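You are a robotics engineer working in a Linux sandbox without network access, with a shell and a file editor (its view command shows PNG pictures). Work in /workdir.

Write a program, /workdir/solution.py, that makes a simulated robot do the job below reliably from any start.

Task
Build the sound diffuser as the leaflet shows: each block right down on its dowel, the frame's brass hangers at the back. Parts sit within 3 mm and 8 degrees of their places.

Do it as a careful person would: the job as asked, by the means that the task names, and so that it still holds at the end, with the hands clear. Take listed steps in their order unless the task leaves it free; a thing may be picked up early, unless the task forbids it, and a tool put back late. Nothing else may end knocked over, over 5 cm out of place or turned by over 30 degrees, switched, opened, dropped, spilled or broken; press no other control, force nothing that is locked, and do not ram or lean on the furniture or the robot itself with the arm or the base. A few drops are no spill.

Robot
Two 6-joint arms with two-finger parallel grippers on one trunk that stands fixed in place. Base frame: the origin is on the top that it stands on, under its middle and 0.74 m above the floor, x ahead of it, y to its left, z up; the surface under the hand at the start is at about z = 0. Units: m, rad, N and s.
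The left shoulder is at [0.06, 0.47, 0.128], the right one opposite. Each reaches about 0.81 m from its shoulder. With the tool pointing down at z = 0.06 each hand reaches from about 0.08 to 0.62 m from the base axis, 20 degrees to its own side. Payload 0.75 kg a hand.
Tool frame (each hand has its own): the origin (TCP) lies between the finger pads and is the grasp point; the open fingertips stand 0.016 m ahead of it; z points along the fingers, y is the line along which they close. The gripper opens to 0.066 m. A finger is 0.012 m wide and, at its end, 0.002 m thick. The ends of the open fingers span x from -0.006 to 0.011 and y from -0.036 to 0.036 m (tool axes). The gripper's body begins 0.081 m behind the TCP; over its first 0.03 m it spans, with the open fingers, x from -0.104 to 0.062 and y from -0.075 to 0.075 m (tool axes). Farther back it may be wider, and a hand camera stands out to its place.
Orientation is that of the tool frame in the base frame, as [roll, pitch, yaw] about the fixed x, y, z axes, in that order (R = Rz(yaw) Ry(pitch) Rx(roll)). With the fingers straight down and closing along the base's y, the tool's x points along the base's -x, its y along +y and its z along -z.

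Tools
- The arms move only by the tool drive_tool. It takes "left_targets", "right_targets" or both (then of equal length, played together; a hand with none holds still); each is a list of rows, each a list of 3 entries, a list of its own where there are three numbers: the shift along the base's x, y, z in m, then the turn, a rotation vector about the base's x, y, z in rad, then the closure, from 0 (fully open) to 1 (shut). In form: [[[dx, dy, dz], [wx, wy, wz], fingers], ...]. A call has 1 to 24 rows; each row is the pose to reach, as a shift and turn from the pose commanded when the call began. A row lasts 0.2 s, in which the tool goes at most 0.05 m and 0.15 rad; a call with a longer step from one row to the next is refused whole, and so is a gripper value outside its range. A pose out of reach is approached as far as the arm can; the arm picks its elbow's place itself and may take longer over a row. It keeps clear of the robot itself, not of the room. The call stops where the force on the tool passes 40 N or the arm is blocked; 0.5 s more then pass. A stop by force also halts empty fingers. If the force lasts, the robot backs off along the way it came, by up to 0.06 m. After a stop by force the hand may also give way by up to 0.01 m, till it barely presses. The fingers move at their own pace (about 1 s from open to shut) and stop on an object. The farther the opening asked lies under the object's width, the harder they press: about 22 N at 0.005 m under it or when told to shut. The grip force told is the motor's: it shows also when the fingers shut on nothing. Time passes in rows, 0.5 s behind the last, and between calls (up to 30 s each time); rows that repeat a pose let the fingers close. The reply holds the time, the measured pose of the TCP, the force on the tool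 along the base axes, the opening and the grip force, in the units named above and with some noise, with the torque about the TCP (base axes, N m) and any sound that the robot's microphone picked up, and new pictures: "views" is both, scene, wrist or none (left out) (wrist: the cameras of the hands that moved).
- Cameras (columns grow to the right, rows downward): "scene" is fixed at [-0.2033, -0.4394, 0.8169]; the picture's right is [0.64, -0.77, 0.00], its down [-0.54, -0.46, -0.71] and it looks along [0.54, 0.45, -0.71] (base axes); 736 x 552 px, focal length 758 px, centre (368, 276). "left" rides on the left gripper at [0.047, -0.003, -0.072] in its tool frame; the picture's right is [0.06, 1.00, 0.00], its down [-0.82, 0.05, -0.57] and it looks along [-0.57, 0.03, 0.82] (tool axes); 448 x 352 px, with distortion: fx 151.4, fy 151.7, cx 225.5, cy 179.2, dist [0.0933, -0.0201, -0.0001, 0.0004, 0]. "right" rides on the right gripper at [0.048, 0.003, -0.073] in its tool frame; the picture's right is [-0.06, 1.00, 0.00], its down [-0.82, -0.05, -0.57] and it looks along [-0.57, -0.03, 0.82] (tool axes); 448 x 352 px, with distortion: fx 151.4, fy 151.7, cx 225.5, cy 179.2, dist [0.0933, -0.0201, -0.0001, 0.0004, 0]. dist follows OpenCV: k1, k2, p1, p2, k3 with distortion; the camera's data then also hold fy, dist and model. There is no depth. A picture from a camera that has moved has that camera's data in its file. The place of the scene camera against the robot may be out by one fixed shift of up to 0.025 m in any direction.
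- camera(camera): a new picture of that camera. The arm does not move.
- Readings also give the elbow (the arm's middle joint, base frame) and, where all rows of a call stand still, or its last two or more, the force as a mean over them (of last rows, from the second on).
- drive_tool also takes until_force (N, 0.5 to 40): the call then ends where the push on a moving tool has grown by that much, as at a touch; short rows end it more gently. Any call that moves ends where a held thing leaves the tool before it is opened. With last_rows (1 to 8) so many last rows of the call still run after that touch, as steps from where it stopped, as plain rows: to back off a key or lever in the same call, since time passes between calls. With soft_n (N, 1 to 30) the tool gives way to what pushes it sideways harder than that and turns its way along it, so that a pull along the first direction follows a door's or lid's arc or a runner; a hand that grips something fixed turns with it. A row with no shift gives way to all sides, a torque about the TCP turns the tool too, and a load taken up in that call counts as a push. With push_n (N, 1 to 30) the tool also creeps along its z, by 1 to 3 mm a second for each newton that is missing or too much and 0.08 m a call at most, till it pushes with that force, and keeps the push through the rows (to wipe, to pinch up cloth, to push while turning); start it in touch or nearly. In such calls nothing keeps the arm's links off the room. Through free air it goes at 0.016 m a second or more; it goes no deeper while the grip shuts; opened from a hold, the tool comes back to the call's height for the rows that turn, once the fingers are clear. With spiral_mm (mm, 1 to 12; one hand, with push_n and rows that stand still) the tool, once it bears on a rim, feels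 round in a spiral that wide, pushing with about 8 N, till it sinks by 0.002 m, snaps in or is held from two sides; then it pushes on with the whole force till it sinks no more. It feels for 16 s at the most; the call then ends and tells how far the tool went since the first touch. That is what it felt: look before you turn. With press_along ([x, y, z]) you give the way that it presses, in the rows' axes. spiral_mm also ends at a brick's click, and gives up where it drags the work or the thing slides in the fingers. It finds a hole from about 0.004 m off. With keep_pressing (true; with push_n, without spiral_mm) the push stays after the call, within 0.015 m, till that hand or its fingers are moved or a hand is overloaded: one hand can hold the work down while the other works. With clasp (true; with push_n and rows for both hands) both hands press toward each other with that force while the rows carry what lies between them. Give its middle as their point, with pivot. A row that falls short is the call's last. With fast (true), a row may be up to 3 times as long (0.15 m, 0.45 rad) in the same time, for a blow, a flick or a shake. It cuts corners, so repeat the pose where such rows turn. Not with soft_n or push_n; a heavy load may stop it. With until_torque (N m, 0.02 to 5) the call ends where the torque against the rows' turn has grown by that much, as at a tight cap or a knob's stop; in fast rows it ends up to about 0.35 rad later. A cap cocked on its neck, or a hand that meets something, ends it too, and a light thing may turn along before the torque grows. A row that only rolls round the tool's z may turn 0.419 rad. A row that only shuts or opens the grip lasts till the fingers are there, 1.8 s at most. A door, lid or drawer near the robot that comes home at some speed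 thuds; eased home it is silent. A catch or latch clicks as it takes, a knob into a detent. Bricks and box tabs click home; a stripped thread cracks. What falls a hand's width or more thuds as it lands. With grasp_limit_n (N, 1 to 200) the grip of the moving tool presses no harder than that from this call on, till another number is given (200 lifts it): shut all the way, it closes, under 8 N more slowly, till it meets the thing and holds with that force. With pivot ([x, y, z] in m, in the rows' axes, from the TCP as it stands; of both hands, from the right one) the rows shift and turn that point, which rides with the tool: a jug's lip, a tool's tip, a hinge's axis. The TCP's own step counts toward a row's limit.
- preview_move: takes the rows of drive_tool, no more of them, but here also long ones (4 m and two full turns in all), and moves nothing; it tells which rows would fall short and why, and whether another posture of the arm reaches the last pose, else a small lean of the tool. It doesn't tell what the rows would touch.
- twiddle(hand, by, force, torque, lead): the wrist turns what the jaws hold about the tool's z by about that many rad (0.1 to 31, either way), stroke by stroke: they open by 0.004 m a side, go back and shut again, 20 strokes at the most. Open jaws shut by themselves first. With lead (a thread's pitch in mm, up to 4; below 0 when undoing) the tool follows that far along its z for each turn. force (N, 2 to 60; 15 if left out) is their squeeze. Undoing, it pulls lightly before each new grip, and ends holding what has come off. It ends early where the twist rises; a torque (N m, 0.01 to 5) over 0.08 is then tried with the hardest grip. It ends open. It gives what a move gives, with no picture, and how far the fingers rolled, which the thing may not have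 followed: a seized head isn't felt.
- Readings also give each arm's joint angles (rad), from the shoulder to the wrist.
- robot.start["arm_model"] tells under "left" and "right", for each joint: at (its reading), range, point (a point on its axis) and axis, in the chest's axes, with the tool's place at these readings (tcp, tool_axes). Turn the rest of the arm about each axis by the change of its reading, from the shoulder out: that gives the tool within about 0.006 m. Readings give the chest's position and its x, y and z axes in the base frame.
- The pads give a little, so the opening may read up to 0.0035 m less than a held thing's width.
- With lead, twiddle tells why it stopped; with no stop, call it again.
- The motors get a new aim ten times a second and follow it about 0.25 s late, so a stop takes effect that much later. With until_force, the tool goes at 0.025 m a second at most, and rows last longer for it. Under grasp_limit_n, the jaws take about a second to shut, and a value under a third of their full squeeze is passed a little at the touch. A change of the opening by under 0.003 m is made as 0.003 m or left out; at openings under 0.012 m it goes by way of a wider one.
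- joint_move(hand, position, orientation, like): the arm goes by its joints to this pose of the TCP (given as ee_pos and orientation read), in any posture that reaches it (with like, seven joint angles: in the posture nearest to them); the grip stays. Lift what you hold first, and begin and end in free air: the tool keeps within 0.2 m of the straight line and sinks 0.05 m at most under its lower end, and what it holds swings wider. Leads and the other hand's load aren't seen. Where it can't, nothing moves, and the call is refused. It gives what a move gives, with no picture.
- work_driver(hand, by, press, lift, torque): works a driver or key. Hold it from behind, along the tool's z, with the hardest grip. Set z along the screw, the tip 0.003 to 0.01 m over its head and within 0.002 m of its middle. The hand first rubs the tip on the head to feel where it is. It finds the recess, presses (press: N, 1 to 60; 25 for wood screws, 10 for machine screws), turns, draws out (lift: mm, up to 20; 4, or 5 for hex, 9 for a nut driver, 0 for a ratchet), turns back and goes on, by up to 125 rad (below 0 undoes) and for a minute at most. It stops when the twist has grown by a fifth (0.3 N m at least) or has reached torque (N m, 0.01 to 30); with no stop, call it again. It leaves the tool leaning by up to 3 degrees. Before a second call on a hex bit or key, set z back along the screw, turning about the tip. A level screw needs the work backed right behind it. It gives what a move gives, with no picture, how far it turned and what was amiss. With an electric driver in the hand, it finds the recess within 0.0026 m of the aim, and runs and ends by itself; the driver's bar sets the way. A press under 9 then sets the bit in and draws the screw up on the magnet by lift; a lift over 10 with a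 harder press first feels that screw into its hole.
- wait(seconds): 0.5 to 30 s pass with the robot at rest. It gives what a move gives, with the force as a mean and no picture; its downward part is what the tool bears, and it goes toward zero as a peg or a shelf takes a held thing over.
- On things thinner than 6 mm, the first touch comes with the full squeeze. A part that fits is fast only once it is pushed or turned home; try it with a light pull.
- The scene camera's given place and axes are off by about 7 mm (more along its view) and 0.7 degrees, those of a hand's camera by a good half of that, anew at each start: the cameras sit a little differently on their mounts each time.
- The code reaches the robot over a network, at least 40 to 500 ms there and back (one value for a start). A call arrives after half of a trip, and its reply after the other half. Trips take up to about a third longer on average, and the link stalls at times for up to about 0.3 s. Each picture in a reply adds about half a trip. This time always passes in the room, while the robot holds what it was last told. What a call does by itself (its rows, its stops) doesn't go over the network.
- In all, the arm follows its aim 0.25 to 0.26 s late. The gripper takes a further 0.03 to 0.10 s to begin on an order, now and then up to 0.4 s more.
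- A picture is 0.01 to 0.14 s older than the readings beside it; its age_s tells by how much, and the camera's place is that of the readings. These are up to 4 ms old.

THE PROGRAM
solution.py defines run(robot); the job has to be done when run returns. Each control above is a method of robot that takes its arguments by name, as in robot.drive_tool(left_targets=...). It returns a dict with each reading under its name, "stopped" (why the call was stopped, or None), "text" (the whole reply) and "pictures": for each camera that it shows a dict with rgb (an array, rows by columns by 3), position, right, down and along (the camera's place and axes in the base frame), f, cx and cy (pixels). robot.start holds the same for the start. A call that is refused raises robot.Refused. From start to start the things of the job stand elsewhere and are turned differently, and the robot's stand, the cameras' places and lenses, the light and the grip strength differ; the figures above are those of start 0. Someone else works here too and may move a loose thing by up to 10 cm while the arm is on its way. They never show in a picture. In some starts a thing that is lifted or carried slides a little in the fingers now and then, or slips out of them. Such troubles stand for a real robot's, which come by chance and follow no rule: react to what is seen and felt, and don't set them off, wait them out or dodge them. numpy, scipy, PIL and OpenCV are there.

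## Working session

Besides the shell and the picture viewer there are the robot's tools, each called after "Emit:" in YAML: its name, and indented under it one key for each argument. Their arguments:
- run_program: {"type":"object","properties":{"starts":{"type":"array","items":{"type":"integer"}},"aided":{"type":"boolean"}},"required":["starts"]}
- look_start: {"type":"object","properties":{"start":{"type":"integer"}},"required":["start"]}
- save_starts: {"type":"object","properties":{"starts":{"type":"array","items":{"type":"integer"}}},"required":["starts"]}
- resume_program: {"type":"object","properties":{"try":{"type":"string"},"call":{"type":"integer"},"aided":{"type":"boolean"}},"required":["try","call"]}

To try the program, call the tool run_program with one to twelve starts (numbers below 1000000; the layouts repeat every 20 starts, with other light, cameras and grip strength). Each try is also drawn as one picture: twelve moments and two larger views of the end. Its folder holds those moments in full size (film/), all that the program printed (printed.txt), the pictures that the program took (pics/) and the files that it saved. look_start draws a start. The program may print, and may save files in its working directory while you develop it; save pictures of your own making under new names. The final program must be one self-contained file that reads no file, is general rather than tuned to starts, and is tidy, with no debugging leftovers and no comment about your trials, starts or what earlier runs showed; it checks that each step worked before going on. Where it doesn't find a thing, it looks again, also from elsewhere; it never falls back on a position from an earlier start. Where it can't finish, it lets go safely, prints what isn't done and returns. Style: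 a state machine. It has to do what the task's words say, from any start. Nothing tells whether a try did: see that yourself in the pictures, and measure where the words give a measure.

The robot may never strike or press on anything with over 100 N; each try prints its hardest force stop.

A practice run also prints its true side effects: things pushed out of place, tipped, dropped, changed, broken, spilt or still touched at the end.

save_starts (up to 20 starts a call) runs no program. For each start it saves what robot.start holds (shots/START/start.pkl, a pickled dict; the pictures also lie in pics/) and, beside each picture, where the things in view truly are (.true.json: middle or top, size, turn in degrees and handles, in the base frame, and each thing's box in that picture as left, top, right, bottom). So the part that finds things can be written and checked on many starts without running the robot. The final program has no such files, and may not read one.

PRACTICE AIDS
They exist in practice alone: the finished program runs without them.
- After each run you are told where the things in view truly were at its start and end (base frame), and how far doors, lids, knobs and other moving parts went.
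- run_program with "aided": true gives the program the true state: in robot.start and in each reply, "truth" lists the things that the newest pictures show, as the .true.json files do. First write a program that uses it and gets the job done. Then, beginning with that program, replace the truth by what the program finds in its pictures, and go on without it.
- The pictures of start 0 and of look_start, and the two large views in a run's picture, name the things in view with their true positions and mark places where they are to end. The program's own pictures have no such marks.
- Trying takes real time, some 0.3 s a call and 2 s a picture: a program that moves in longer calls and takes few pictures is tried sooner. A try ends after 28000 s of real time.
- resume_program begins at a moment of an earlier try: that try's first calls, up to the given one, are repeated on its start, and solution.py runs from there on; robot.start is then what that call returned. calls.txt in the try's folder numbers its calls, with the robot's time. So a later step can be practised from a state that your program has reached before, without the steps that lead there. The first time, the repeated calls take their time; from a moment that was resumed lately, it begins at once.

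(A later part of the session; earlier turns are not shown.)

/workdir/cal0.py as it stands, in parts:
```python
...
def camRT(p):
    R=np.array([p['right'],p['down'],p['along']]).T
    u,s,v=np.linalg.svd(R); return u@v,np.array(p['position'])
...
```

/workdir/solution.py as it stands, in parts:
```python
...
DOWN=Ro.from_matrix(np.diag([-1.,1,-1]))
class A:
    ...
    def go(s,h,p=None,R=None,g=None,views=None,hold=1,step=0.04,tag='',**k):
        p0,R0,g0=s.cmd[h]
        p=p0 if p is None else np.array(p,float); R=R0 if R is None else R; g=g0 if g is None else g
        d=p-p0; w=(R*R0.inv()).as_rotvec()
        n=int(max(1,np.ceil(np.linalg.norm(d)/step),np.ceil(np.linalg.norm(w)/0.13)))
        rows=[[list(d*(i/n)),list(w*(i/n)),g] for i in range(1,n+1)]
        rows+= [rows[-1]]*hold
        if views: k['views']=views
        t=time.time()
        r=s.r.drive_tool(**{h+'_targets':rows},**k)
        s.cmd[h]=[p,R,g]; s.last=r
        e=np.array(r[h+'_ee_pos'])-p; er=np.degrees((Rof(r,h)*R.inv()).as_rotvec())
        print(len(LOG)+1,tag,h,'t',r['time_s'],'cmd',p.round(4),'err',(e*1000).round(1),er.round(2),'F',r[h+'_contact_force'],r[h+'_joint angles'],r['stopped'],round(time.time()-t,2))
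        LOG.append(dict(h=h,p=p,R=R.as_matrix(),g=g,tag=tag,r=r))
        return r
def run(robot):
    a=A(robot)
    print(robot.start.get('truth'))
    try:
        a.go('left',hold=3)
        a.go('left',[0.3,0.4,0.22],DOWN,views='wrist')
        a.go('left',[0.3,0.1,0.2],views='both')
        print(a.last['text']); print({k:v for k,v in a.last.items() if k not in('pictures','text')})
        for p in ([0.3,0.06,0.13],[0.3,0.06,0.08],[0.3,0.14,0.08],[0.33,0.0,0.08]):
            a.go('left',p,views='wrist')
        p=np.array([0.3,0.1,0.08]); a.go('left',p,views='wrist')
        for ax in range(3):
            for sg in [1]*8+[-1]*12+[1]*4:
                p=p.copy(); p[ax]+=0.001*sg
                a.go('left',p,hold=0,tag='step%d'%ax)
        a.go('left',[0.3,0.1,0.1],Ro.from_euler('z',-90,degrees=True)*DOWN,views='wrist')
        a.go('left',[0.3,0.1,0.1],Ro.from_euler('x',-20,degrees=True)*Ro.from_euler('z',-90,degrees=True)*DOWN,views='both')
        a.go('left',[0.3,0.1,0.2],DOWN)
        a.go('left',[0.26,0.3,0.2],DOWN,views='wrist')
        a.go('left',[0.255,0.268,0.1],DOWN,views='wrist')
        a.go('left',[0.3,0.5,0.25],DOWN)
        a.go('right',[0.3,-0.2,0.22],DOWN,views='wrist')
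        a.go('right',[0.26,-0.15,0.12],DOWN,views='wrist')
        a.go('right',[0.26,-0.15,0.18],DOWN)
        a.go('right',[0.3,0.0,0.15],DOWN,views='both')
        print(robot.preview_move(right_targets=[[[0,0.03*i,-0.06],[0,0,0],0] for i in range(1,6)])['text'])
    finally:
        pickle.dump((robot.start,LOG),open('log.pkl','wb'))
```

View /workdir/v/a.png

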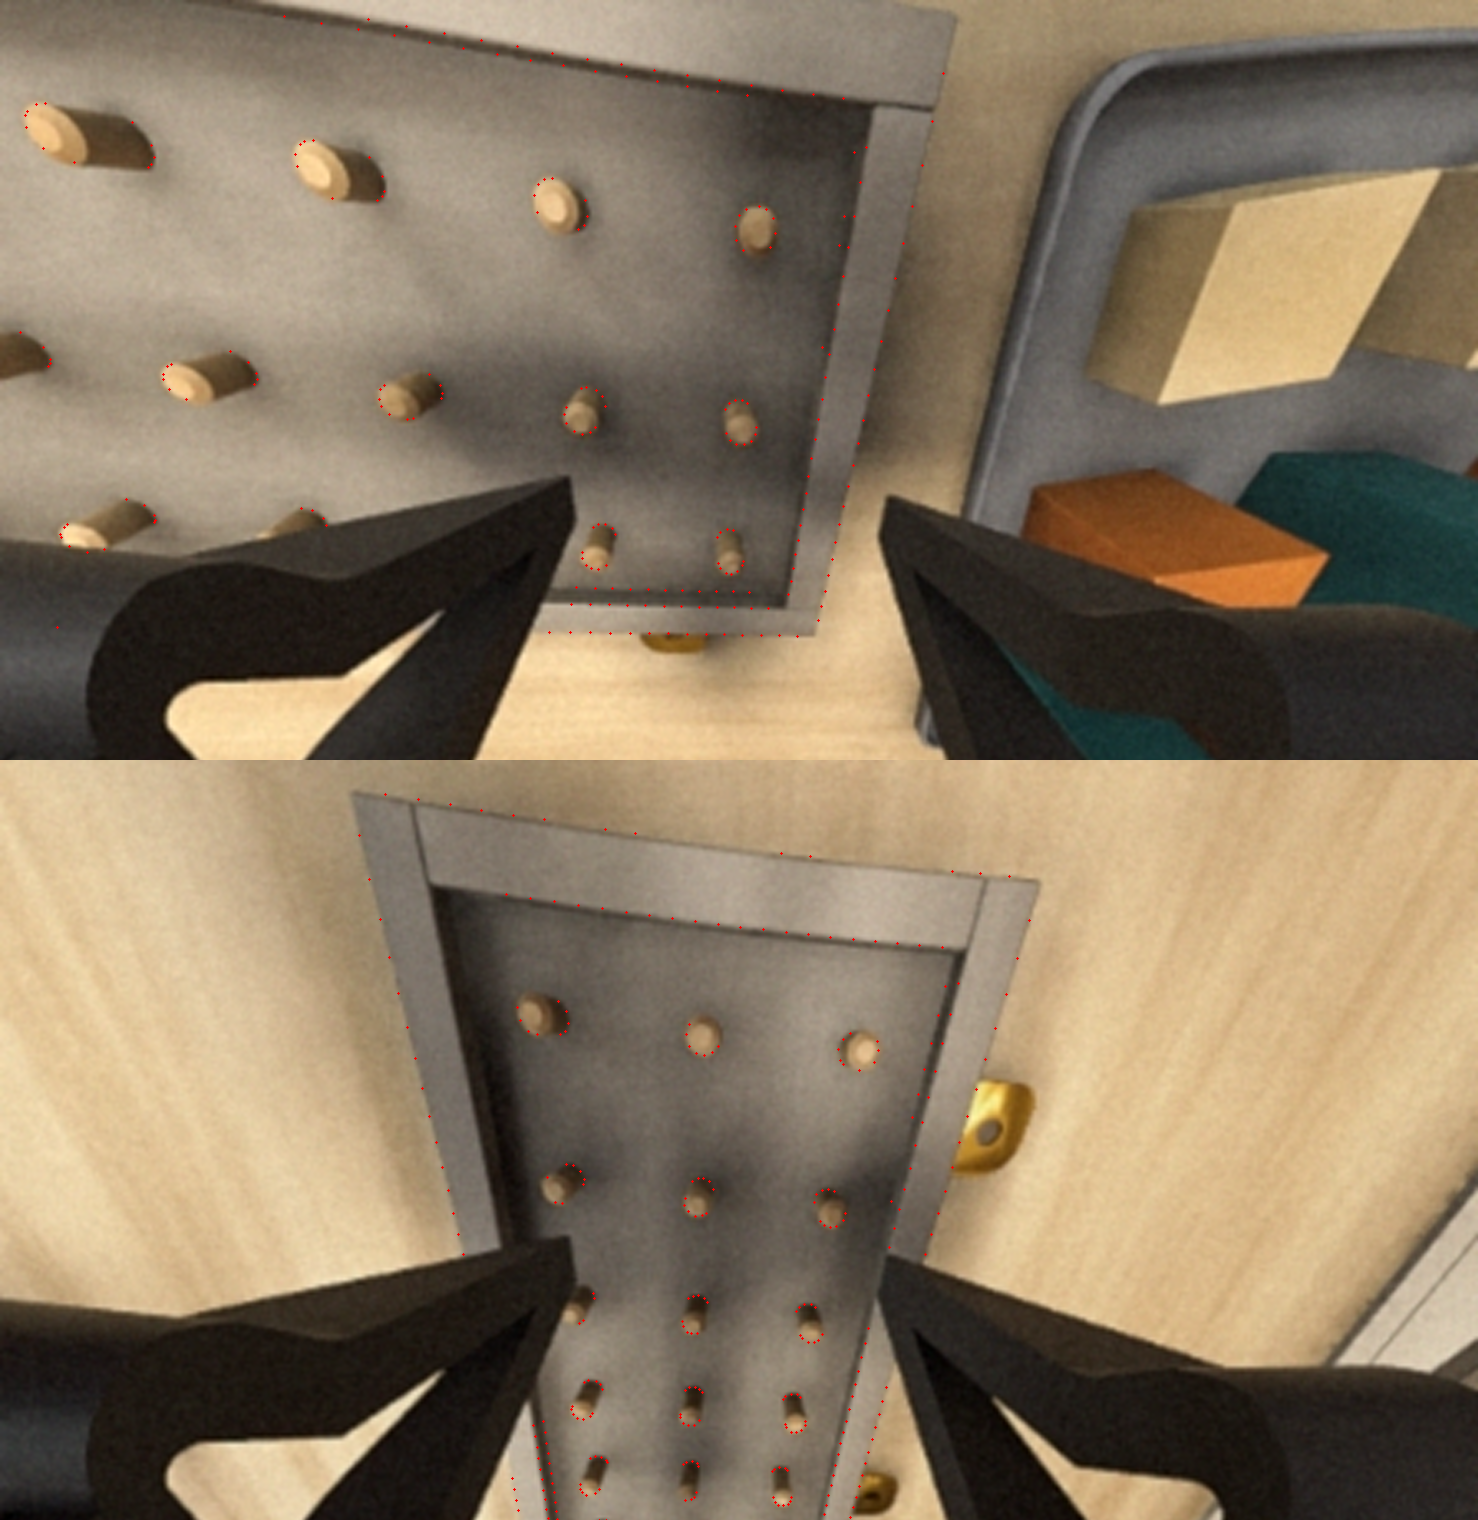

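```bash
cd /workdir; cat > kin0.py <<'E'
import pickle,numpy as np
from scipy.spatial.transform import Rotation as Ro
np.set_printoptions(suppress=True,linewidth=170)
st,LOG=pickle.load(open('runs/004_start0/log.pkl','rb'))
K=[0,1,3,4,5,6]
class Kin:
    def __init__(s,st,h):
        m=st['arm_model'][h]; s.q0=np.array(m['at'])[K]; s.P=np.array(m['point'])[K]+st['chest position']
        s.A=np.array(m['axis'])[K]; s.A/=np.linalg.norm(s.A,axis=1)[:,None]
        s.p=np.array(m['tcp'])+st['chest position']; s.R=Ro.from_matrix(np.array(m['tool_axes']).T).as_matrix()
    def fk(s,q):
        R=np.eye(3);t=np.zeros(3);AA=[];PP=[]
        for a,p,d in zip(s.A,s.P,q-s.q0):
            AA.append(R@a);PP.append(R@p+t)
            r=Ro.from_rotvec(a*d).as_matrix(); t=t+R@(p-r@p); R=R@r
        p=R@s.p+t; AA=np.array(AA)
        return p,R@s.R,np.r_[np.cross(AA,p-np.array(PP)).T,AA.T]
    def ik(s,p,R,q):
        for i in range(20):
            a,b,J=s.fk(q); q=q+np.linalg.solve(J,np.r_[p-a,Ro.from_matrix(R@b.T).as_rotvec()])
        return q
if __name__=='__main__':
  k={h:Kin(st,h) for h in('left','right')}; prev=None
  for i,L in enumerate(LOG):
    h=L['h'];r=L['r'];q=np.array(r[h+'_joint angles'])[K]; p,R,J=k[h].fk(q)
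    Rm=Ro.from_euler('xyz',r[h+'_orientation']).as_matrix()
    qm=k[h].ik(np.array(r[h+'_ee_pos']),Rm,q); qc=k[h].ik(L['p'],L['R'],q)
    if i<30 or i>77: print(i,((p-r[h+'_ee_pos'])*1e3).round(1),((qm-q)*1e3).round(1),'lag',((qc-qm)*1e3).round(1),'dq',((qm-prev)*1e3).round(1) if prev is not None else '')
    prev=qm
  for h in k: print(k[h].fk(np.zeros(6))[:2])
E
python3 kin0.py; for i in 1 6 12; do python3 -c "
from kin0 import *
s=pickle.load(open('shots/$i/start.pkl','rb'))
for h in ('left','right'):
  k=Kin(s,h); print(k.fk(np.array([0,0,1.57,0,1.57,0]))[0],k.P[:2].ravel(), s['pictures'][h]['f'],s['pictures'][h]['dist'],s['pictures'][h]['cx'],s['pictures'][h]['rgb'].shape)
"; done
```

```text
0 [-0.3  0.3 -0.3] [ 0.8 -0.9 -0.1  0.5 -1.3 -0.2] lag [0. 0. 0. 0. 0. 0.] dq 
1 [-0.1 -0.2 -0.1] [-0.8 -0.1 -0.2  0.  -0.  -1. ] lag [ -3.5 -15.   13.9   7.1  -5.2  -0.1] dq [ 653.4 -378.3  315.9   -5.4   41.3  646.2]
2 [-0.4 -0.2 -0. ] [-1.2 -0.5  0.5  0.6 -0.8 -0.6] lag [-3.8 -4.  -4.2 12.1 -4.9 -2.2] dq [ 711.6  631.7 -659.3   -4.5   34.2  713.4]
3 [-0.1  0.3  0.2] [ 0.3  1.7 -2.1 -0.6  1.2 -0.1] lag [ -1.4  -4.4  10.3  13.3 -18.6  -5. ] dq [  43.5  145.2   -2.6   -1.2 -143.    48.5]
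4 [0.2 0.7 0.1] [ 1.2  1.3 -1.8 -0.  -0.   1.7] lag [ -2.3   1.5  10.3  14.7 -18.2  -6.9] dq [   0.9   34.6  105.3   -1.4 -146.2    1.8]
5 [-0.1 -0.6  0.1] [-0.7 -0.1  0.6 -1.   1.2 -0.9] lag [ -3.6 -16.5   2.4  15.7 -14.5 -11.6] dq [ -97.8 -191.3  338.4   -1.  -124.7  -94.6]
6 [-0.1 -0.   0.1] [-0.2 -0.2  0.9 -0.  -1.2 -0.9] lag [ -1.8   1.3 -16.2  14.7  -0.4  -1.9] dq [ 105.5  449.9 -761.7    1.   298.5   98. ]
7 [-0.2  0.1  0.2] [-0.4 -0.2  1.1  0.5 -2.6 -1.8] lag [ -6.6 -26.3   6.3  14.2 -10.2 -13.3] dq [ -49.2 -340.   604.2    0.5 -249.4  -42.9]
8 [ 0.2  0.1 -0.2] [ 0.4 -0.7  0.6  0.4 -0.6 -1. ] lag [ -7.2 -24.1   3.1  14.2  -9.2 -14. ] dq [-1.2 -0.5  0.4 -0.   0.  -1.2]
9 [-0.5 -0.3 -0.5] [-0.6 -1.6  0.9 -1.4 -1.1  0.7] lag [ -8.1 -21.5   0.1  16.1  -7.7 -15.5] dq [-1.1 -0.9  0.4 -1.8 -0.5 -0.3]
10 [-0.5  0.1  0.3] [-1.   1.  -0.5  0.3 -1.3 -0.4] lag [ -6.6 -20.4  -1.2  14.4  -8.5 -13.4] dq [-3.4  0.7 -1.4  1.7  1.8 -4. ]
11 [-0.4 -0.1  0.3] [-0.3  0.4  0.4 -1.5 -1.7  1. ] lag [ -9.2 -18.1  -3.8  16.2  -7.1 -16.6] dq [ 0.7 -0.6 -0.1 -1.8 -0.4  1.4]
12 [-0.7 -0.1 -0.3] [-0.8 -0.7 -0.1 -1.5 -1.1  0.5] lag [ -8.6 -15.3  -4.   16.2  -9.7 -16. ] dq [-2.5 -1.1 -2.5 -0.1  3.6 -2.5]
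13 [-0.7 -0.3 -0.2] [-1.3 -0.4  0.  -1.  -0.3 -0.2] lag [-10.  -13.8  -4.9  15.6  -9.5 -17.2] dq [-0.4  0.3 -1.9  0.6  0.8 -0.7]
14 [ 0.3  0.2 -0.3] [ 1.1 -0.9  0.3 -0.8 -0.3 -1.1] lag [-10.2 -11.6  -5.8  15.5  -8.5 -15.2] dq [-1.7 -0.5 -1.8  0.2 -0.  -3.9]
15 [-0.3  0.2 -0.4] [-0.5 -0.5 -0.6  0.3 -0.6 -2.1] lag [ -9.5 -10.3  -6.8  14.4  -7.1 -14.1] dq [-2.6  0.4 -1.8  1.1 -0.3 -3. ]
16 [-0.1 -0.3 -0. ] [-0.7 -0.6  0.8  0.3  0.  -2.3] lag [ -7.5 -11.9  -3.4  14.4  -8.8 -12. ] dq [-0.2 -0.1 -0.6 -0.   0.7 -0.2]
17 [-0.1 -0.2 -0.2] [-0.5 -0.6  0.1  0.3  0.8 -2.1] lag [ -5.7 -13.7   0.1  14.4 -10.6 -10.2] dq [ 0.1  0.  -0.7  0.   0.7  0.1]
18 [ 0.2 -0.  -0.3] [ 0.2 -1.4  1.   0.5 -0.4 -0.7] lag [ -4.6 -14.6   1.9  16.1 -10.4  -9.8] dq [ 0.7 -0.8  0.9 -1.8 -1.2  1.4]
19 [ 0.3 -0.1  0.6] [ 0.2  0.7  1.   0.6 -0.4  1.4] lag [ -2.7 -16.3   4.6  16.1 -11.4 -10.1] dq [-0.   0.  -0.   0.1  0.   2.1]
20 [ 0.3 -0.3  0.5] [ 0.1  0.1  1.5  0.6 -0.4 -0.7] lag [ -1.7 -17.5   6.8  16.1 -12.5  -9. ] dq [ 0.9 -0.5  0.5  0.   0.   0.9]
21 [-0.  -0.3  0.1] [-0.9  0.2  0.3  1.3  0.6 -1.9] lag [ -0.9 -19.3   7.7  15.4 -14.4  -7.9] dq [1.1 0.  1.8 0.7 1.  0.8]
22 [ 0.3 -0.2  0.1] [-0.3  0.   0.5  1.4  0.6 -1.4] lag [ -1.6 -20.8  10.2  15.3 -15.4 -10.6] dq [ 2.6 -0.1  0.2  0.1 -0.   4.5]
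23 [-0.3 -0.6  0.1] [-1.9 -0.3  1.   1.4  0.4 -1. ] lag [ -0.  -22.2  12.4  15.3 -16.2  -9.1] dq [ 0.4 -0.3  0.5  0.  -0.2  0.4]
24 [ 0.1 -0.  -0.4] [ 0.  -0.6 -0.3  0.1  1.   1.5] lag [ -0.1 -23.5   9.4  16.6 -15.8  -9.6] dq [ 1.9 -0.3  5.7 -1.4 -1.4  2.5]
25 [ 0.7 -0.   0.8] [1.3 1.7 0.3 0.2 1.2 0.7] lag [ -2.4 -25.5  11.4  16.5 -15.9 -11.9] dq [ 4.2  0.3  0.6  0.1 -0.8  4.2]
26 [0.1 0.2 0.2] [ 0.3  0.8 -0.6  0.2 -0.   1.7] lag [ -1.5 -23.3   8.9  16.5 -15.6 -11.1] dq [ 1.  -3.9  5.1  0.  -1.2  1.1]
27 [0.2 0.4 0. ] [ 0.7  0.2 -0.2  0.3 -0.8  0.1] lag [ -3.  -24.4  10.2  16.4 -15.9 -10.6] dq [ 3.4 -0.6  1.4  0.  -0.7  1.4]
28 [ 0.2  0.4 -0.1] [ 0.7  0.  -0.4  0.3 -0.5  0.1] lag [ -4.9 -22.6   7.7  16.4 -15.2 -12.5] dq [ 0.  -0.1 -0.2  0.   0.3 -0. ]
29 [0.4 0.1 0.8] [ 0.7  2.5 -1.1  0.3  1.8  0.1] lag [ -6.8 -21.3   5.8  16.4 -14.5 -14.3] dq [-0.1  0.4 -0.7 -0.   0.3 -0.1]
78 [-0.2 -0.3  0.5] [-0.8  0.6  0.8  0.3 -0.6 -1.3] lag [ -6.1  -4.9  -1.8  16.4  -8.1 -13.7] dq [-0.6 -0.5  1.1  1.2  1.3 -1. ]
79 [-0.3 -0.3  0.4] [-0.9  0.9  0.   0.1  0.1 -1.4] lag [ -6.1  -6.4  -2.6  16.6  -7.9 -13.7] dq [-0.1  0.3 -0.8 -0.2  2.7 -0. ]
80 [-0.3 -0.3  0.2] [-0.8 -0.6  1.4 -0.6 -1.5 -0.9] lag [ -0.6 -13.2 -17.    0.1   5.2   3.1] dq [   -4.9   -15.4   -21.6    15.3    45.4 -1586.6]
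81 [0.2 0.1 0.2] [ 0.2 -0.   0.8  1.3 -0.7  0.1] lag [  3.9 -13.6  -4.7  -7.2  -2.7   5.3] dq [-101.  -155.5  261.4  285.9 -368.2 -248. ]
82 [-0.   0.  -0.2] [ 0.2 -0.6  0.1 -0.3 -0.5 -1.3] lag [ -5.1  -3.9   1.2  17.9 -10.3   0.5] dq [ 105.    92.4 -537.6 -302.6  695.2 1820.6]
83 [0.1 0.2 0. ] [ 1.3  0.5 -0.3 -0.7  0.2  1.8] lag [-14.1 -11.3   8.2  18.2  -6.  -12.5] dq [-281.9 -588.9  697.6   -0.4 -112.3 -278. ]
84 [-0.2  0.   0.1] [-0.4 -0.1  0.5 -0.2 -1.7 -0.3] lag [ -1.9  12.8   1.5  17.8 -10.8  -8.2] dq [  86.3  133.4  204.8    0.5 -350.9   93.9]
85 [ 0.  -0.   0.2] [ 1.7  0.3  0.3 -2.3  0.1  1.7] lag [-12.8   9.5  -3.    7.1  -1.7  -9.7] dq [-915.9 -225.6 -300.2   10.   524.7 -924.9]
86 [ 0.1  0.1 -0.3] [-0.6 -1.   0.1  1.3  0.3  1.3] lag [ -5.4   5.  -12.7   8.3  -1.7  -4.1] dq [ 960.7  394.7 -283.1   -0.5  -97.8  962.5]
87 [-0.1 -0.4 -0.1] [-0.3 -0.3 -0.2  0.9 -1.6 -1.7] lag [ -3.7  14.7  -0.1   9.9 -10.7  -5.3] dq [ 166.3  101.7  186.7   -1.4 -301.9  169. ]
88 [-0.   0.2  0.3] [ 0.4  0.4  0.5 -1.3  0.  -0. ] lag [ -4.4 -12.   -9.9  12.1  -3.2  -7.8] dq [   0.7  -20.3 -135.3   -2.2  184.6    2.7]
89 [ 0.2 -0.1  0.1] [ 1.3  1.7 -2.8 -2.1  2.7  1.4] lag [-3.8  0.5 -6.7 12.9 -3.7 -1.5] dq [  86.   563.3 -784.3   -0.8  205.7   80.4]
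(array([0.11948573, 0.4700468 , 0.92790122]), array([[ 0.99999914,  0.00097416, -0.00088166],
       [-0.00097413,  0.99999952,  0.00003385],
       [ 0.0008817 , -0.00003299,  0.99999961]]))
(array([ 0.11958084, -0.47000047,  0.92795209]), array([[ 0.99999955, -0.00066792, -0.00067786],
       [ 0.00066787,  0.99999977, -0.00007808],
       [ 0.00067792,  0.00007762,  0.99999977]]))
[0.4197978  0.46990896 0.22848357] [0.06  0.47  0.08  0.06  0.47  0.128] 151.4 [ 0.0933 -0.0201 -0.0001  0.0004  0.    ] 225.5 (352, 448, 3)
[ 0.41995674 -0.47005398  0.22854967] [ 0.06  -0.47   0.08   0.06  -0.47   0.128] 151.4 [ 0.0933 -0.0201 -0.0001  0.0004  0.    ] 225.5 (352, 448, 3)
[0.41989083 0.46998275 0.22842351] [0.06   0.47   0.0799 0.06   0.47   0.1279] 151.4 [ 0.0933 -0.0201 -0.0001  0.0004  0.    ] 225.5 (352, 448, 3)
[ 0.41995957 -0.46995627  0.22839612] [ 0.06   -0.47    0.0799  0.06   -0.47    0.1279] 151.4 [ 0.0933 -0.0201 -0.0001  0.0004  0.    ] 225.5 (352, 448, 3)
[0.41988226 0.4702337  0.22839232] [0.06   0.4702 0.0799 0.06   0.4702 0.1279] 151.4 [ 0.0933 -0.0201 -0.0001  0.0004  0.    ] 225.5 (352, 448, 3)
[ 0.41987782 -0.46977337  0.22841327] [ 0.06   -0.4698  0.0799  0.06   -0.4698  0.1279] 151.4 [ 0.0933 -0.0201 -0.0001  0.0004  0.    ] 225.5 (352, 448, 3)
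```

```bash
cd /workdir; echo "pickle.dump((use,X),open('poses.pkl','wb'))" >> cal2.py; python3 cal2.py >/dev/null 2>&1; cat > kin1.py <<'E'
from kin0 import *
from cal0 import camRT
from scipy.optimize import least_squares
use,X=pickle.load(open('poses.pkl','rb')); k=Kin(st,'left')
D=[]
for (i,L,p),x in zip(use[:-1],X):
    r=L['r'];q=np.array(r['left_joint angles'])[K]
    Rm=Ro.from_euler('xyz',r['left_orientation']).as_matrix(); pm=np.array(r['left_ee_pos'])
    q=k.ik(pm,Rm,q); R,t=camRT(p)
    D.append((q,Rm.T@R,Rm.T@(t-pm),Ro.from_rotvec(x[:3]).as_matrix()@R,t+x[3:]))
    print(D[-1][2],Ro.from_matrix(D[-1][1]).as_rotvec())
Rc=Ro.from_matrix([d[1] for d in D]).mean().as_matrix(); tc=np.mean([d[2] for d in D],0)
def res(v):
    o=[]
    for q,_,_,R,t in D:
        p,Rt,J=k.fk(q+v[:6]); 
        o.append(np.r_[(p+Rt@(tc+v[6:9])-t-v[12:15])/.0004,Ro.from_matrix(Rt@Ro.from_rotvec(v[9:12]).as_matrix()@Rc@R.T).as_rotvec()/.002])
    return np.r_[np.concatenate(o),v[:6]/.03,v[6:9]/.003,v[9:12]/.007,v[12:15]/[.0007,.0007,.003]]
r=least_squares(res,np.zeros(15)); print((r.x*1e3).round(1)); print((r.fun[:48].reshape(-1,6)*[.4,.4,.4,.114,.114,.114]).round(2))
E
python3 kin1.py
```

```text
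[ 0.04647939 -0.0036239  -0.07111451] [-0.48966693 -0.46237106  1.4610735 ]
[ 0.04685118 -0.00326921 -0.07140371] [-0.48866257 -0.46339378  1.46086094]
[ 0.04635999 -0.0034799  -0.07156963] [-0.48758294 -0.46257155  1.46076263]
[ 0.04666508 -0.00378156 -0.0711225 ] [-0.48782414 -0.46248009  1.45976714]
[ 0.04663573 -0.0037049  -0.0714255 ] [-0.48919962 -0.46168026  1.46070147]
[ 0.04676692 -0.00359732 -0.07152227] [-0.48965197 -0.46152648  1.46158544]
[ 0.04620804 -0.00224203 -0.07152161] [-0.49000593 -0.46295956  1.46017729]
[ 0.04639561 -0.00236651 -0.07111214] [-0.48896644 -0.46374646  1.46031091]
[  3.   12.9 -14.5 -30.5  33.7   6.6   4.3   3.1 -10.5  -5.2  -3.1  -1.2  -1.7   0.8  -2.4]
[[-1.22  0.38  0.15 -0.13 -0.11  0.03]
 [ 0.33 -0.36 -0.3   0.02  0.12  0.05]
 [ 0.21 -0.02 -0.3  -0.    0.05  0.03]
 [-0.29 -0.08  0.18  0.04 -0.14  0.01]
 [ 0.76  0.58 -1.02  0.05  0.14 -0.04]
 [-0.04 -0.15 -0.16 -0.03 -0.03  0.07]
 [-0.37  0.13  0.43  0.01  0.06 -0.05]
 [ 0.07 -0.22  0.97 -0.03 -0.11 -0.07]]
```

```bash
cd /workdir; cp solution.py exp1.py; python3 - <<'E'
s=open('exp1.py').read()
s=s[:s.index('def run(robot)')]
s=s.replace("rows+= [rows[-1]]*hold","rows+= [rows[-1]]*hold; assert len(rows)<25")
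s+='''
def E(yaw=0,tilt=0): return Ro.from_euler('z',yaw,degrees=True)*Ro.from_euler('y',-tilt,degrees=True)*DOWN
def run(robot):
    a=A(robot)
    for h in a.cmd: a.cmd[h][1]=DOWN
    f=[t for t in robot.start['truth'] if 'frame' in t['name']][0]['centre']; x,y=f[0]-.014,f[1]
    try:
        a.go('right',[0.3,-0.45,0.27],DOWN)
        a.go('left',[x,y,0.26],DOWN,views='wrist')
        a.go('left',[x+.05,y,0.2],E(0,-20),views='wrist')
        a.go('left',[x,y,0.1],E(),views='wrist')
        a.go('left',[x+.04,y-.08,0.12],E(),views='wrist')
        a.go('left',[x+.04,y+.08,0.14],E(40),views='wrist')
        a.go('left',[x,y,0.14],E(-90),views='wrist')
        a.go('left',[x,y-.1,0.14],E(-90,20),views='wrist')
        a.go('left',[x,y,0.2],E(),views='wrist')
        a.go('left',[x+.03,y+.28,0.26],E(),views='wrist')
        a.go('left',[x+.1,y+.22,0.16],E(),views='wrist')
        a.go('left',[x-.06,y+.22,0.13],E(),views='wrist')
        a.go('left',[x+.08,y+.34,0.16],E(),views='wrist')
        a.go('left',[.22,.25,0.2],E(180-360*1e-9 if 0 else 0))
        a.go('left',[.17,.2,0.16],E(-90,-25))
        for g in (0,.2,.42,.7,1): a.go('left',g=g,hold=5,views='wrist',tag='finger')
        a.go('left',[.3,.3,0.25],E(),g=0)
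        a.go('left',[.3,.5,0.25],E(),g=0)
        a.go('right',[x+.03,y-.3,0.26],E(),views='wrist')
        a.go('right',[x+.1,y-.22,0.16],E(),views='wrist')
        a.go('right',[x-.06,y-.22,0.13],E(),views='wrist')
        a.go('right',[x+.08,y-.34,0.16],E(),views='wrist')
        a.go('right',[x,y-.14,0.2],E(),views='wrist')
        a.go('right',[x,y-.1,0.12],E(),views='wrist')
        a.go('right',[x,y-.1,0.14],E(90),views='wrist')
        a.go('right',[x,y-.04,0.12],E(90,20),views='wrist')
        a.go('right',[x,y+.02,0.12],E(90,35),views='both')
        a.go('right',[.17,-.2,0.2],E(90,0))
        a.go('right',[.17,-.2,0.16],E(90,-25))
        for g in (0,.2,.42,.7,1): a.go('right',g=g,hold=5,views='wrist',tag='finger')
    finally:
        pickle.dump((robot.start,LOG),open('log.pkl','wb'))
'''
open('solution.py','w').write(s)
E
```

```text
(no output)
```

Emit:
run_program:
  starts: [1,4,14]
  aided: true

```text
start 1: the program ran to its end; ended at 82 s after 38 calls; force stops 0; side effects: none; picture: runs/005_start1/film.png
truly, at the start (base frame, m): diffuser frame middle [0.313, 0.093, 0.016], turned -88.0 degrees; extra long block middle [0.391, 0.449, 0.057], turned -86.0 degrees; extra long block middle [0.416, -0.098, 0.057], turned 78.0 degrees; extra long block middle [0.393, 0.38, 0.057], turned -85.0 degrees; long block middle [0.402, -0.17, 0.044], turned -95.0 degrees; long block middle [0.395, 0.308, 0.044], turned -92.0 degrees; extra long block middle [0.401, -0.238, 0.057], turned -92.0 degrees; medium block middle [0.32, 0.444, 0.032], turned -90.0 degrees; long block middle [0.331, -0.1, 0.044], turned -93.0 degrees; long block middle [0.322, 0.373, 0.044], turned -93.0 degrees; medium block middle [0.329, -0.172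, 0.032], turned -95.0 degrees; medium block middle [0.327, 0.304, 0.032], turned -83.0 degrees; medium block middle [0.33, -0.24, 0.032], turned -87.0 degrees; medium block middle [0.248, 0.439, 0.032], turned -91.0 degrees; short block middle [0.261, -0.1, 0.019], turned -91.0 degrees; short block middle [0.251, 0.371, 0.019], turned -83.0 degrees
truly, at the end (base frame, m): diffuser frame middle [0.313, 0.093, 0.016], turned -88.0 degrees; extra long block middle [0.391, 0.449, 0.057], turned -86.0 degrees; extra long block middle [0.416, -0.098, 0.057], turned 78.0 degrees; extra long block middle [0.393, 0.38, 0.057], turned -85.0 degrees; long block middle [0.402, -0.17, 0.044], turned -95.0 degrees; long block middle [0.395, 0.308, 0.044], turned -92.0 degrees; extra long block middle [0.401, -0.238, 0.057], turned -92.0 degrees; medium block middle [0.32, 0.444, 0.032], turned -90.0 degrees; long block middle [0.331, -0.1, 0.044], turned -93.0 degrees; long block middle [0.322, 0.373, 0.044], turned -93.0 degrees; medium block middle [0.329, -0.172, 0.032], turned -95.0 degrees; medium block middle [0.327, 0.304, 0.032], turned -83.0 degrees; medium block middle [0.33, -0.24, 0.032], turned -87.0 degrees; medium block middle [0.248, 0.439, 0.032], turned -91.0 degrees; short block middle [0.251, 0.371, 0.019], turned -83.0 degrees; short block middle [0.256, 0.302, 0.019], turned -84.0 degrees
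0, 1.389, -0.002, 1.705, 0.775] None 2.65
24  right t 53.4 cmd [ 0.399 -0.127  0.16 ] err [-0.2 -5.3 -0.8] [-1.01  0.8   0.27] F [-3.9, -3.9, -1.0] [0.784, 0.445, 0.0, 1.173, -0.002, 1.546, 0.778] None 2.47
25  right t 55.3 cmd [ 0.239 -0.127  0.13 ] err [-1.6 -1.5 -3.6] [-1.41  0.57  0.5 ] F [2.0, 4.5, 0.6] [1.093, 0.152, 0.0, 1.723, -0.002, 1.295, 1.084] None 2.88
26  right t 57.2 cmd [ 0.379 -0.247  0.16 ] err [-1.9  0.3  0.2] [-0.49  0.69  0.09] F [-4.0, -2.5, -1.1] [0.614, 0.126, 0.0, 1.642, 0.0, 1.391, 0.611] None 2.19
27  right t 59.3 cmd [ 0.299 -0.047  0.2  ] err [-1.3 -0.4 -0.8] [-0.84  0.4   0.38] F [-3.1, -6.1, -2.3] [1.059, 0.473, 0.0, 0.995, 0.0, 1.691, 1.051] None 2.79
28  right t 60.8 cmd [ 0.299 -0.007  0.12 ] err [ 0.5 -3.4  2.5] [-0.49  0.17  0.32] F [1.3, 0.5, 1.0] [1.091, 0.609, 0.0, 1.019, 0.0, 1.52, 1.084] None 2.36
29  right t 64.3 cmd [ 0.299 -0.007  0.14 ] err [ 0.5 -2.1 -1.8] [-0.97  0.61 -0.02] F [-3.1, -6.3, -1.4] [1.091, 0.625, 0.0, 0.942, 0.0, 1.595, -0.48] None 3.49
30  right t 65.8 cmd [0.299 0.053 0.12 ] err [ -1.4  -0.6 -15.6] [-2.41  0.74  0.35] F [3.6, 8.5, -0.3] [1.091, 0.625, 0.0, 1.086, 0.166, 1.169, -0.527] None 2.68
31  right t 67.3 cmd [0.299 0.113 0.12 ] err [ 1.1 -4.5 -6.5] [-1.71  0.41  0.09] F [-2.9, -6.2, -0.5] [1.096, 0.661, 0.0, 1.07, 0.332, 0.913, -0.613] None 2.85
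32  right t 70.1 cmd [ 0.17 -0.2   0.2 ] err [0.9 0.1 1. ] [-0.52  0.49  0.39] F [2.2, 4.6, 0.6] [1.178, -0.208, 0.0, 1.89, 0.005, 1.471, -0.401] None 2.41
33  right t 71.8 cmd [ 0.17 -0.2   0.16] err [-1.1 -2.2  2.5] [-0.44  0.55  0.13] F [-1.1, -4.5, -1.6] [1.267, 0.073, 0.0, 1.768, -0.122, 1.728, -0.302] None 1.68
34 finger right t 73.6 cmd [ 0.17 -0.2   0.16] err [-1.  -2.   2.6] [-0.44  0.55  0.13] F [-1.0, -4.0, -1.0] [1.267, 0.073, 0.0, 1.768, -0.122, 1.728, -0.302] None 2.27
35 finger right t 75.7 cmd [ 0.17 -0.2   0.16] err [-1.  -2.2  2.7] [-0.61  0.65  0.2 ] F [-0.5, -3.5, -1.0] [1.267, 0.075, 0.0, 1.766, -0.124, 1.731, -0.302] None 2.29
36 finger right t 77.8 cmd [ 0.17 -0.2   0.16] err [-0.8 -2.   2.9] [-0.61  0.34  0.11] F [-0.3, -2.2, -0.1] [1.269, 0.075, 0.0, 1.765, -0.126, 1.731, -0.298] None 2.11
37 finger right t 79.9 cmd [ 0.17 -0.2   0.16] err [-0.8 -1.8  3. ] [-0.61  0.34  0.11] F [-1.3, -2.2, -0.5] [1.269, 0.075, 0.0, 1.765, -0.126, 1.731, -0.298] None 2.31
38 finger right t 82.0 cmd [ 0.17 -0.2   0.16] err [-0.6 -1.7  3.1] [-0.61  0.34  0.11] F [-1.5, -2.0, -0.9] [1.269, 0.075, 0.0, 1.763, -0.126, 1.731, -0.298] None 2.7

start 4: the program ran to its end; ended at 88 s after 38 calls; force stops 0; side effects: none; picture: runs/005_start4/film.png
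truly, at the start (base frame, m): diffuser frame middle [0.316, 0.09, 0.016], turned -89.0 degrees; extra long block middle [0.386, 0.456, 0.057], turned -84.0 degrees; extra long block middle [0.399, -0.101, 0.057], turned -95.0 degrees; extra long block middle [0.391, 0.387, 0.057], turned -82.0 degrees; long block middle [0.402, -0.17, 0.044], turned -95.0 degrees; long block middle [0.396, 0.316, 0.044], turned -90.0 degrees; extra long block middle [0.401, -0.238, 0.057], turned -92.0 degrees; medium block middle [0.316, 0.449, 0.032], turned -88.0 degrees; long block middle [0.331, -0.1, 0.044], turned -93.0 degrees; long block middle [0.32, 0.378, 0.044], turned -91.0 degrees; medium block middle [0.329, -0.172, 0.032], turned -95.0 degrees; medium block middle [0.327, 0.309, 0.032], turned -81.0 degrees; medium block middle [0.33, -0.24, 0.032], turned -87.0 degrees; medium block middle [0.243, 0.441, 0.032], turned -89.0 degrees; short block middle [0.261, -0.1, 0.019], turned -91.0 degrees; short block middle [0.25, 0.373, 0.019], turned -81.0 degrees
truly, at the end (base frame, m): diffuser frame middle [0.316, 0.09, 0.016], turned -89.0 degrees; extra long block middle [0.386, 0.456, 0.057], turned -84.0 degrees; extra long block middle [0.399, -0.101, 0.057], turned -95.0 degrees; extra long block middle [0.391, 0.387, 0.057], turned -82.0 degrees; long block middle [0.402, -0.17, 0.044], turned -95.0 degrees; long block middle [0.396, 0.316, 0.044], turned -90.0 degrees; extra long block middle [0.401, -0.238, 0.057], turned -92.0 degrees; medium block middle [0.316, 0.449, 0.032], turned -88.0 degrees; long block middle [0.331, -0.1, 0.044], turned -93.0 degrees; long block middle [0.32, 0.378, 0.044], turned -91.0 degrees; medium block middle [0.329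, -0.172, 0.032], turned -95.0 degrees; medium block middle [0.327, 0.309, 0.032], turned -81.0 degrees; medium block middle [0.33, -0.24, 0.032], turned -87.0 degrees; medium block middle [0.243, 0.441, 0.032], turned -89.0 degrees; short block middle [0.261, -0.1, 0.019], turned -91.0 degrees; short block middle [0.25, 0.373, 0.019], turned -81.0 degrees
0.002, 1.695, 0.754] None 3.26
24  right t 56.5 cmd [ 0.402 -0.13   0.16 ] err [-4.  -3.5 -2.3] [-1.01  0.8   0.21] F [-4.5, -5.3, -1.5] [0.784, 0.44, 0.0, 1.185, -0.002, 1.539, 0.78] None 2.11
25  right t 58.6 cmd [ 0.242 -0.13   0.13 ] err [-2.2 -1.7 -4.4] [-1.41  0.57  0.33] F [2.5, 5.1, -0.6] [1.084, 0.147, 0.0, 1.731, -0.002, 1.292, 1.077] None 2.83
26  right t 60.6 cmd [ 0.382 -0.25   0.16 ] err [-4.3 -4.8  0.8] [-0.49  0.4   0.09] F [-4.2, -2.7, -2.2] [0.597, 0.11, 0.0, 1.658, -0.003, 1.384, 0.595] None 2.65
27  right t 62.9 cmd [ 0.302 -0.05   0.2  ] err [-2.4 -1.4 -3.1] [-0.89  0.28  0.49] F [-4.0, -6.6, -2.9] [1.052, 0.461, 0.0, 1.023, -0.002, 1.674, 1.042] None 2.62
28  right t 64.6 cmd [ 0.302 -0.01   0.12 ] err [-0.6 -2.8  0.4] [-0.78  0.28  0.32] F [-1.6, -2.5, 0.3] [1.086, 0.611, 0.0, 1.026, -0.002, 1.52, 1.08] None 2.69
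29  right t 68.3 cmd [ 0.302 -0.01   0.14 ] err [-1.8 -2.6 -4.9] [-1.09  0.66  0.1 ] F [-3.8, -6.3, -1.3] [1.086, 0.613, 0.0, 0.972, 0.002, 1.58, -0.487] None 3.68
30  right t 70.0 cmd [0.302 0.05  0.12 ] err [ -1.3  -1.9 -13.7] [-2.24  0.85  0.11] F [4.0, 8.3, 0.6] [1.08, 0.611, 0.0, 1.103, 0.171, 1.162, -0.536] None 2.7
31  right t 71.6 cmd [0.302 0.11  0.12 ] err [ 0.1 -5.9 -5.6] [-1.71  0.65  0.14] F [-3.8, -6.0, -0.6] [1.087, 0.649, 0.0, 1.086, 0.34, 0.913, -0.627] None 2.76
32  right t 74.6 cmd [ 0.17 -0.2   0.2 ] err [-0.8  2.5 -0.7] [-0.57  0.49  0.1 ] F [2.5, 4.1, 1.1] [1.187, -0.202, 0.0, 1.888, 0.005, 1.468, -0.387] None 2.66
33  right t 76.3 cmd [ 0.17 -0.2   0.16] err [-2.3 -3.6 -1.4] [-0.61  0.55  0.07] F [-2.5, -4.0, -1.6] [1.271, 0.073, 0.0, 1.782, -0.122, 1.717, -0.295] None 1.41
34 finger right t 78.3 cmd [ 0.17 -0.2   0.16] err [-2.2 -3.3 -1.2] [-0.5   0.44  0.06] F [-1.2, -3.5, -1.7] [1.271, 0.073, 0.0, 1.78, -0.122, 1.717, -0.295] None 2.05
35 finger right t 80.5 cmd [ 0.17 -0.2   0.16] err [-2.  -3.1 -1.1] [-0.5   0.55  0.02] F [-1.0, -3.8, -0.4] [1.269, 0.075, 0.0, 1.778, -0.122, 1.717, -0.297] None 2.74
36 finger right t 82.8 cmd [ 0.17 -0.2   0.16] err [-2.1 -2.7 -0.9] [-0.5   0.55  0.02] F [-1.2, -3.0, -1.6] [1.269, 0.075, 0.0, 1.778, -0.122, 1.719, -0.297] None 2.29
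37 finger right t 85.1 cmd [ 0.17 -0.2   0.16] err [-2.  -2.5 -0.7] [-0.5   0.55  0.02] F [-0.5, -1.8, -0.1] [1.269, 0.075, 0.0, 1.777, -0.122, 1.719, -0.297] None 2.13
38 finger right t 87.5 cmd [ 0.17 -0.2   0.16] err [-1.8 -2.8 -0.7] [-0.73  0.44  0.06] F [-0.9, -4.7, -1.6] [1.269, 0.077, 0.0, 1.775, -0.124, 1.723, -0.297] None 2.63

start 14: the program ran to its end; ended at 90 s after 38 calls; force stops 0; side effects: none; picture: runs/005_start14/film.png
truly, at the start (base frame, m): diffuser frame middle [0.28, 0.06, 0.016], turned -90.0 degrees; extra long block middle [0.348, 0.405, 0.057], turned -87.0 degrees; extra long block middle [0.352, -0.142, 0.057], turned -99.0 degrees; extra long block middle [0.35, 0.336, 0.057], turned -85.0 degrees; long block middle [0.35, -0.212, 0.044], turned -99.0 degrees; long block middle [0.351, 0.265, 0.044], turned -92.0 degrees; extra long block middle [0.346, -0.28, 0.057], turned -95.0 degrees; medium block middle [0.278, 0.401, 0.032], turned -91.0 degrees; long block middle [0.283, -0.137, 0.044], turned -96.0 degrees; long block middle [0.279, 0.33, 0.044], turned -94.0 degrees; medium block middle [0.277, -0.209, 0.032], turned -99.0 degrees; medium block middle [0.283, 0.261, 0.032], turned -84.0 degrees; medium block middle [0.275, -0.278, 0.032], turned -90.0 degrees; medium block middle [0.205, 0.397, 0.032], turned -92.0 degrees; short block middle [0.214, -0.134, 0.019], turned -95.0 degrees; short block middle [0.208, 0.329, 0.019], turned -84.0 degrees
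truly, at the end (base frame, m): diffuser frame middle [0.28, 0.06, 0.016], turned -90.0 degrees; extra long block middle [0.348, 0.405, 0.057], turned -87.0 degrees; extra long block middle [0.352, -0.142, 0.057], turned -99.0 degrees; extra long block middle [0.35, 0.336, 0.057], turned -85.0 degrees; long block middle [0.35, -0.212, 0.044], turned -99.0 degrees; long block middle [0.351, 0.265, 0.044], turned -92.0 degrees; extra long block middle [0.346, -0.28, 0.057], turned -95.0 degrees; medium block middle [0.278, 0.401, 0.032], turned -91.0 degrees; long block middle [0.283, -0.137, 0.044], turned -96.0 degrees; long block middle [0.279, 0.33, 0.044], turned -94.0 degrees; medium block middle [0.277, -0.209, 0.032], turned -99.0 degrees; medium block middle [0.283, 0.261, 0.032], turned -84.0 degrees; medium block middle [0.275, -0.278, 0.032], turned -90.0 degrees; medium block middle [0.205, 0.397, 0.032], turned -92.0 degrees; short block middle [0.214, -0.134, 0.019], turned -95.0 degrees; short block middle [0.208, 0.329, 0.019], turned -84.0 degrees
 0.0, 1.576, -0.002, 1.688, 0.775] None 2.72
24  right t 58.5 cmd [ 0.366 -0.16   0.16 ] err [-5.  -3.4 -1.7] [-1.18  0.97 -0.02] F [-3.1, -2.9, -2.2] [0.796, 0.272, 0.0, 1.442, -0.002, 1.454, 0.794] None 2.12
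25  right t 60.7 cmd [ 0.206 -0.16   0.13 ] err [ 0.5 -1.2 -4.6] [-1.52  0.69  0.04] F [2.3, 4.9, 1.2] [1.127, 0.019, 0.0, 1.897, 0.0, 1.255, 1.127] None 2.87
26  right t 62.8 cmd [ 0.346 -0.28   0.16 ] err [-4.1 -0.2 -1.5] [-0.61  0.92 -0.09] F [-4.0, -2.1, -1.6] [0.592, -0.024, 0.0, 1.836, 0.002, 1.349, 0.592] None 2.44
27  right t 65.1 cmd [ 0.266 -0.08   0.2  ] err [-0.1 -3.7 -3.3] [-1.12  0.51  0.1 ] F [-2.7, -4.9, -2.7] [1.082, 0.286, 0.0, 1.295, 0.0, 1.583, 1.08] None 2.71
28  right t 66.9 cmd [ 0.266 -0.04   0.12 ] err [-1.1 -2.2  1.5] [-0.61  0.23  0.02] F [-0.1, -0.1, 2.8] [1.124, 0.438, 0.0, 1.311, 0.0, 1.405, 1.124] None 2.7
29  right t 70.6 cmd [ 0.266 -0.04   0.14 ] err [-1.6 -2.2 -6.3] [-1.37  0.78 -0.14] F [-0.9, -2.0, -1.3] [1.124, 0.443, 0.0, 1.262, 0.002, 1.464, -0.445] None 3.64
30  right t 72.3 cmd [0.266 0.02  0.12 ] err [-1.4 -0.5 -6.6] [-1.38  0.79 -0.02] F [2.0, 4.1, 0.4] [1.119, 0.442, 0.0, 1.367, 0.173, 1.051, -0.517] None 2.53
31  right t 74.0 cmd [0.266 0.08  0.12 ] err [ 0.2 -3.8 -4.8] [-1.31  0.08 -0.25] F [-2.2, -4.4, 0.5] [1.129, 0.49, 0.0, 1.363, 0.342, 0.777, -0.62] None 2.67
32  right t 76.9 cmd [ 0.17 -0.2   0.2 ] err [ 0.7 -0.3 -0.9] [-0.8   0.38 -0.13] F [1.9, 2.4, 0.4] [1.182, -0.206, 0.0, 1.895, 0.0, 1.47, -0.389] None 2.05
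33  right t 78.7 cmd [ 0.17 -0.2   0.16] err [-0.7 -3.5 -0.7] [-0.5   0.29 -0.21] F [-0.4, -3.9, -2.0] [1.267, 0.073, 0.0, 1.78, -0.126, 1.717, -0.293] None 1.62
34 finger right t 80.7 cmd [ 0.17 -0.2   0.16] err [-0.6 -3.2 -0.5] [-0.5   0.19 -0.16] F [-1.4, -3.6, -1.8] [1.267, 0.073, 0.0, 1.778, -0.126, 1.717, -0.293] None 2.58
35 finger right t 83.0 cmd [ 0.17 -0.2   0.16] err [-0.7 -3.4 -0.3] [-0.61  0.29 -0.26] F [-0.7, -3.2, -0.9] [1.267, 0.075, 0.0, 1.777, -0.126, 1.721, -0.293] None 3.13
36 finger right t 85.4 cmd [ 0.17 -0.2   0.16] err [-0.2 -3.1 -0.2] [-0.61  0.19 -0.27] F [-0.4, -3.3, 0.3] [1.267, 0.075, 0.0, 1.775, -0.126, 1.721, -0.291] None 2.7
37 finger right t 87.7 cmd [ 0.17 -0.2   0.16] err [-0.4 -3.1  0.1] [-0.73  0.19 -0.1 ] F [-0.6, -2.6, -1.1] [1.269, 0.075, 0.0, 1.775, -0.127, 1.723, -0.293] None 2.77
38 finger right t 90.2 cmd [ 0.17 -0.2   0.16] err [-0.4 -3.   0.1] [-0.67  0.14 -0.25] F [-0.2, -0.3, -0.1] [1.269, 0.075, 0.0, 1.775, -0.127, 1.723, -0.291] None 2.74
```

```bash
cd /workdir; ls runs
```

```text
002_start1
003_start10
004_start0
005_start1
005_start14
005_start4
```

```bash
cd /workdir; cat > f1.py <<'E'
import pickle,cv2,numpy as np
st,LOG=pickle.load(open('runs/005_start1/log.pkl','rb'))
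F=[L for L in LOG if L['tag']=='finger']
print([L['r'][L['h']+'_opening'] for L in F])
ims=[]
for L in (F[0],F[2],F[4],F[7]):
    im=L['r']['pictures'][L['h']]['rgb'][:,:,::-1]
    im=(255*(im/255.)**0.6).astype(np.uint8)
    ims.append(cv2.resize(im,None,fx=1.7,fy=1.7,interpolation=cv2.INTER_CUBIC))
cv2.imwrite('v/a.png',np.vstack([np.hstack(ims[:2]),np.hstack(ims[2:])]))
L=[L for L in LOG if 'scene' in L['r'].get('pictures',{})][0]
cv2.imwrite('v/b.png',L['r']['pictures']['scene']['rgb'][:,:,::-1])
E
python3 f1.py
```

```text
[0.066, 0.0531, 0.038, 0.0201, 0.0, 0.066, 0.0531, 0.038, 0.0201, 0.0]
```

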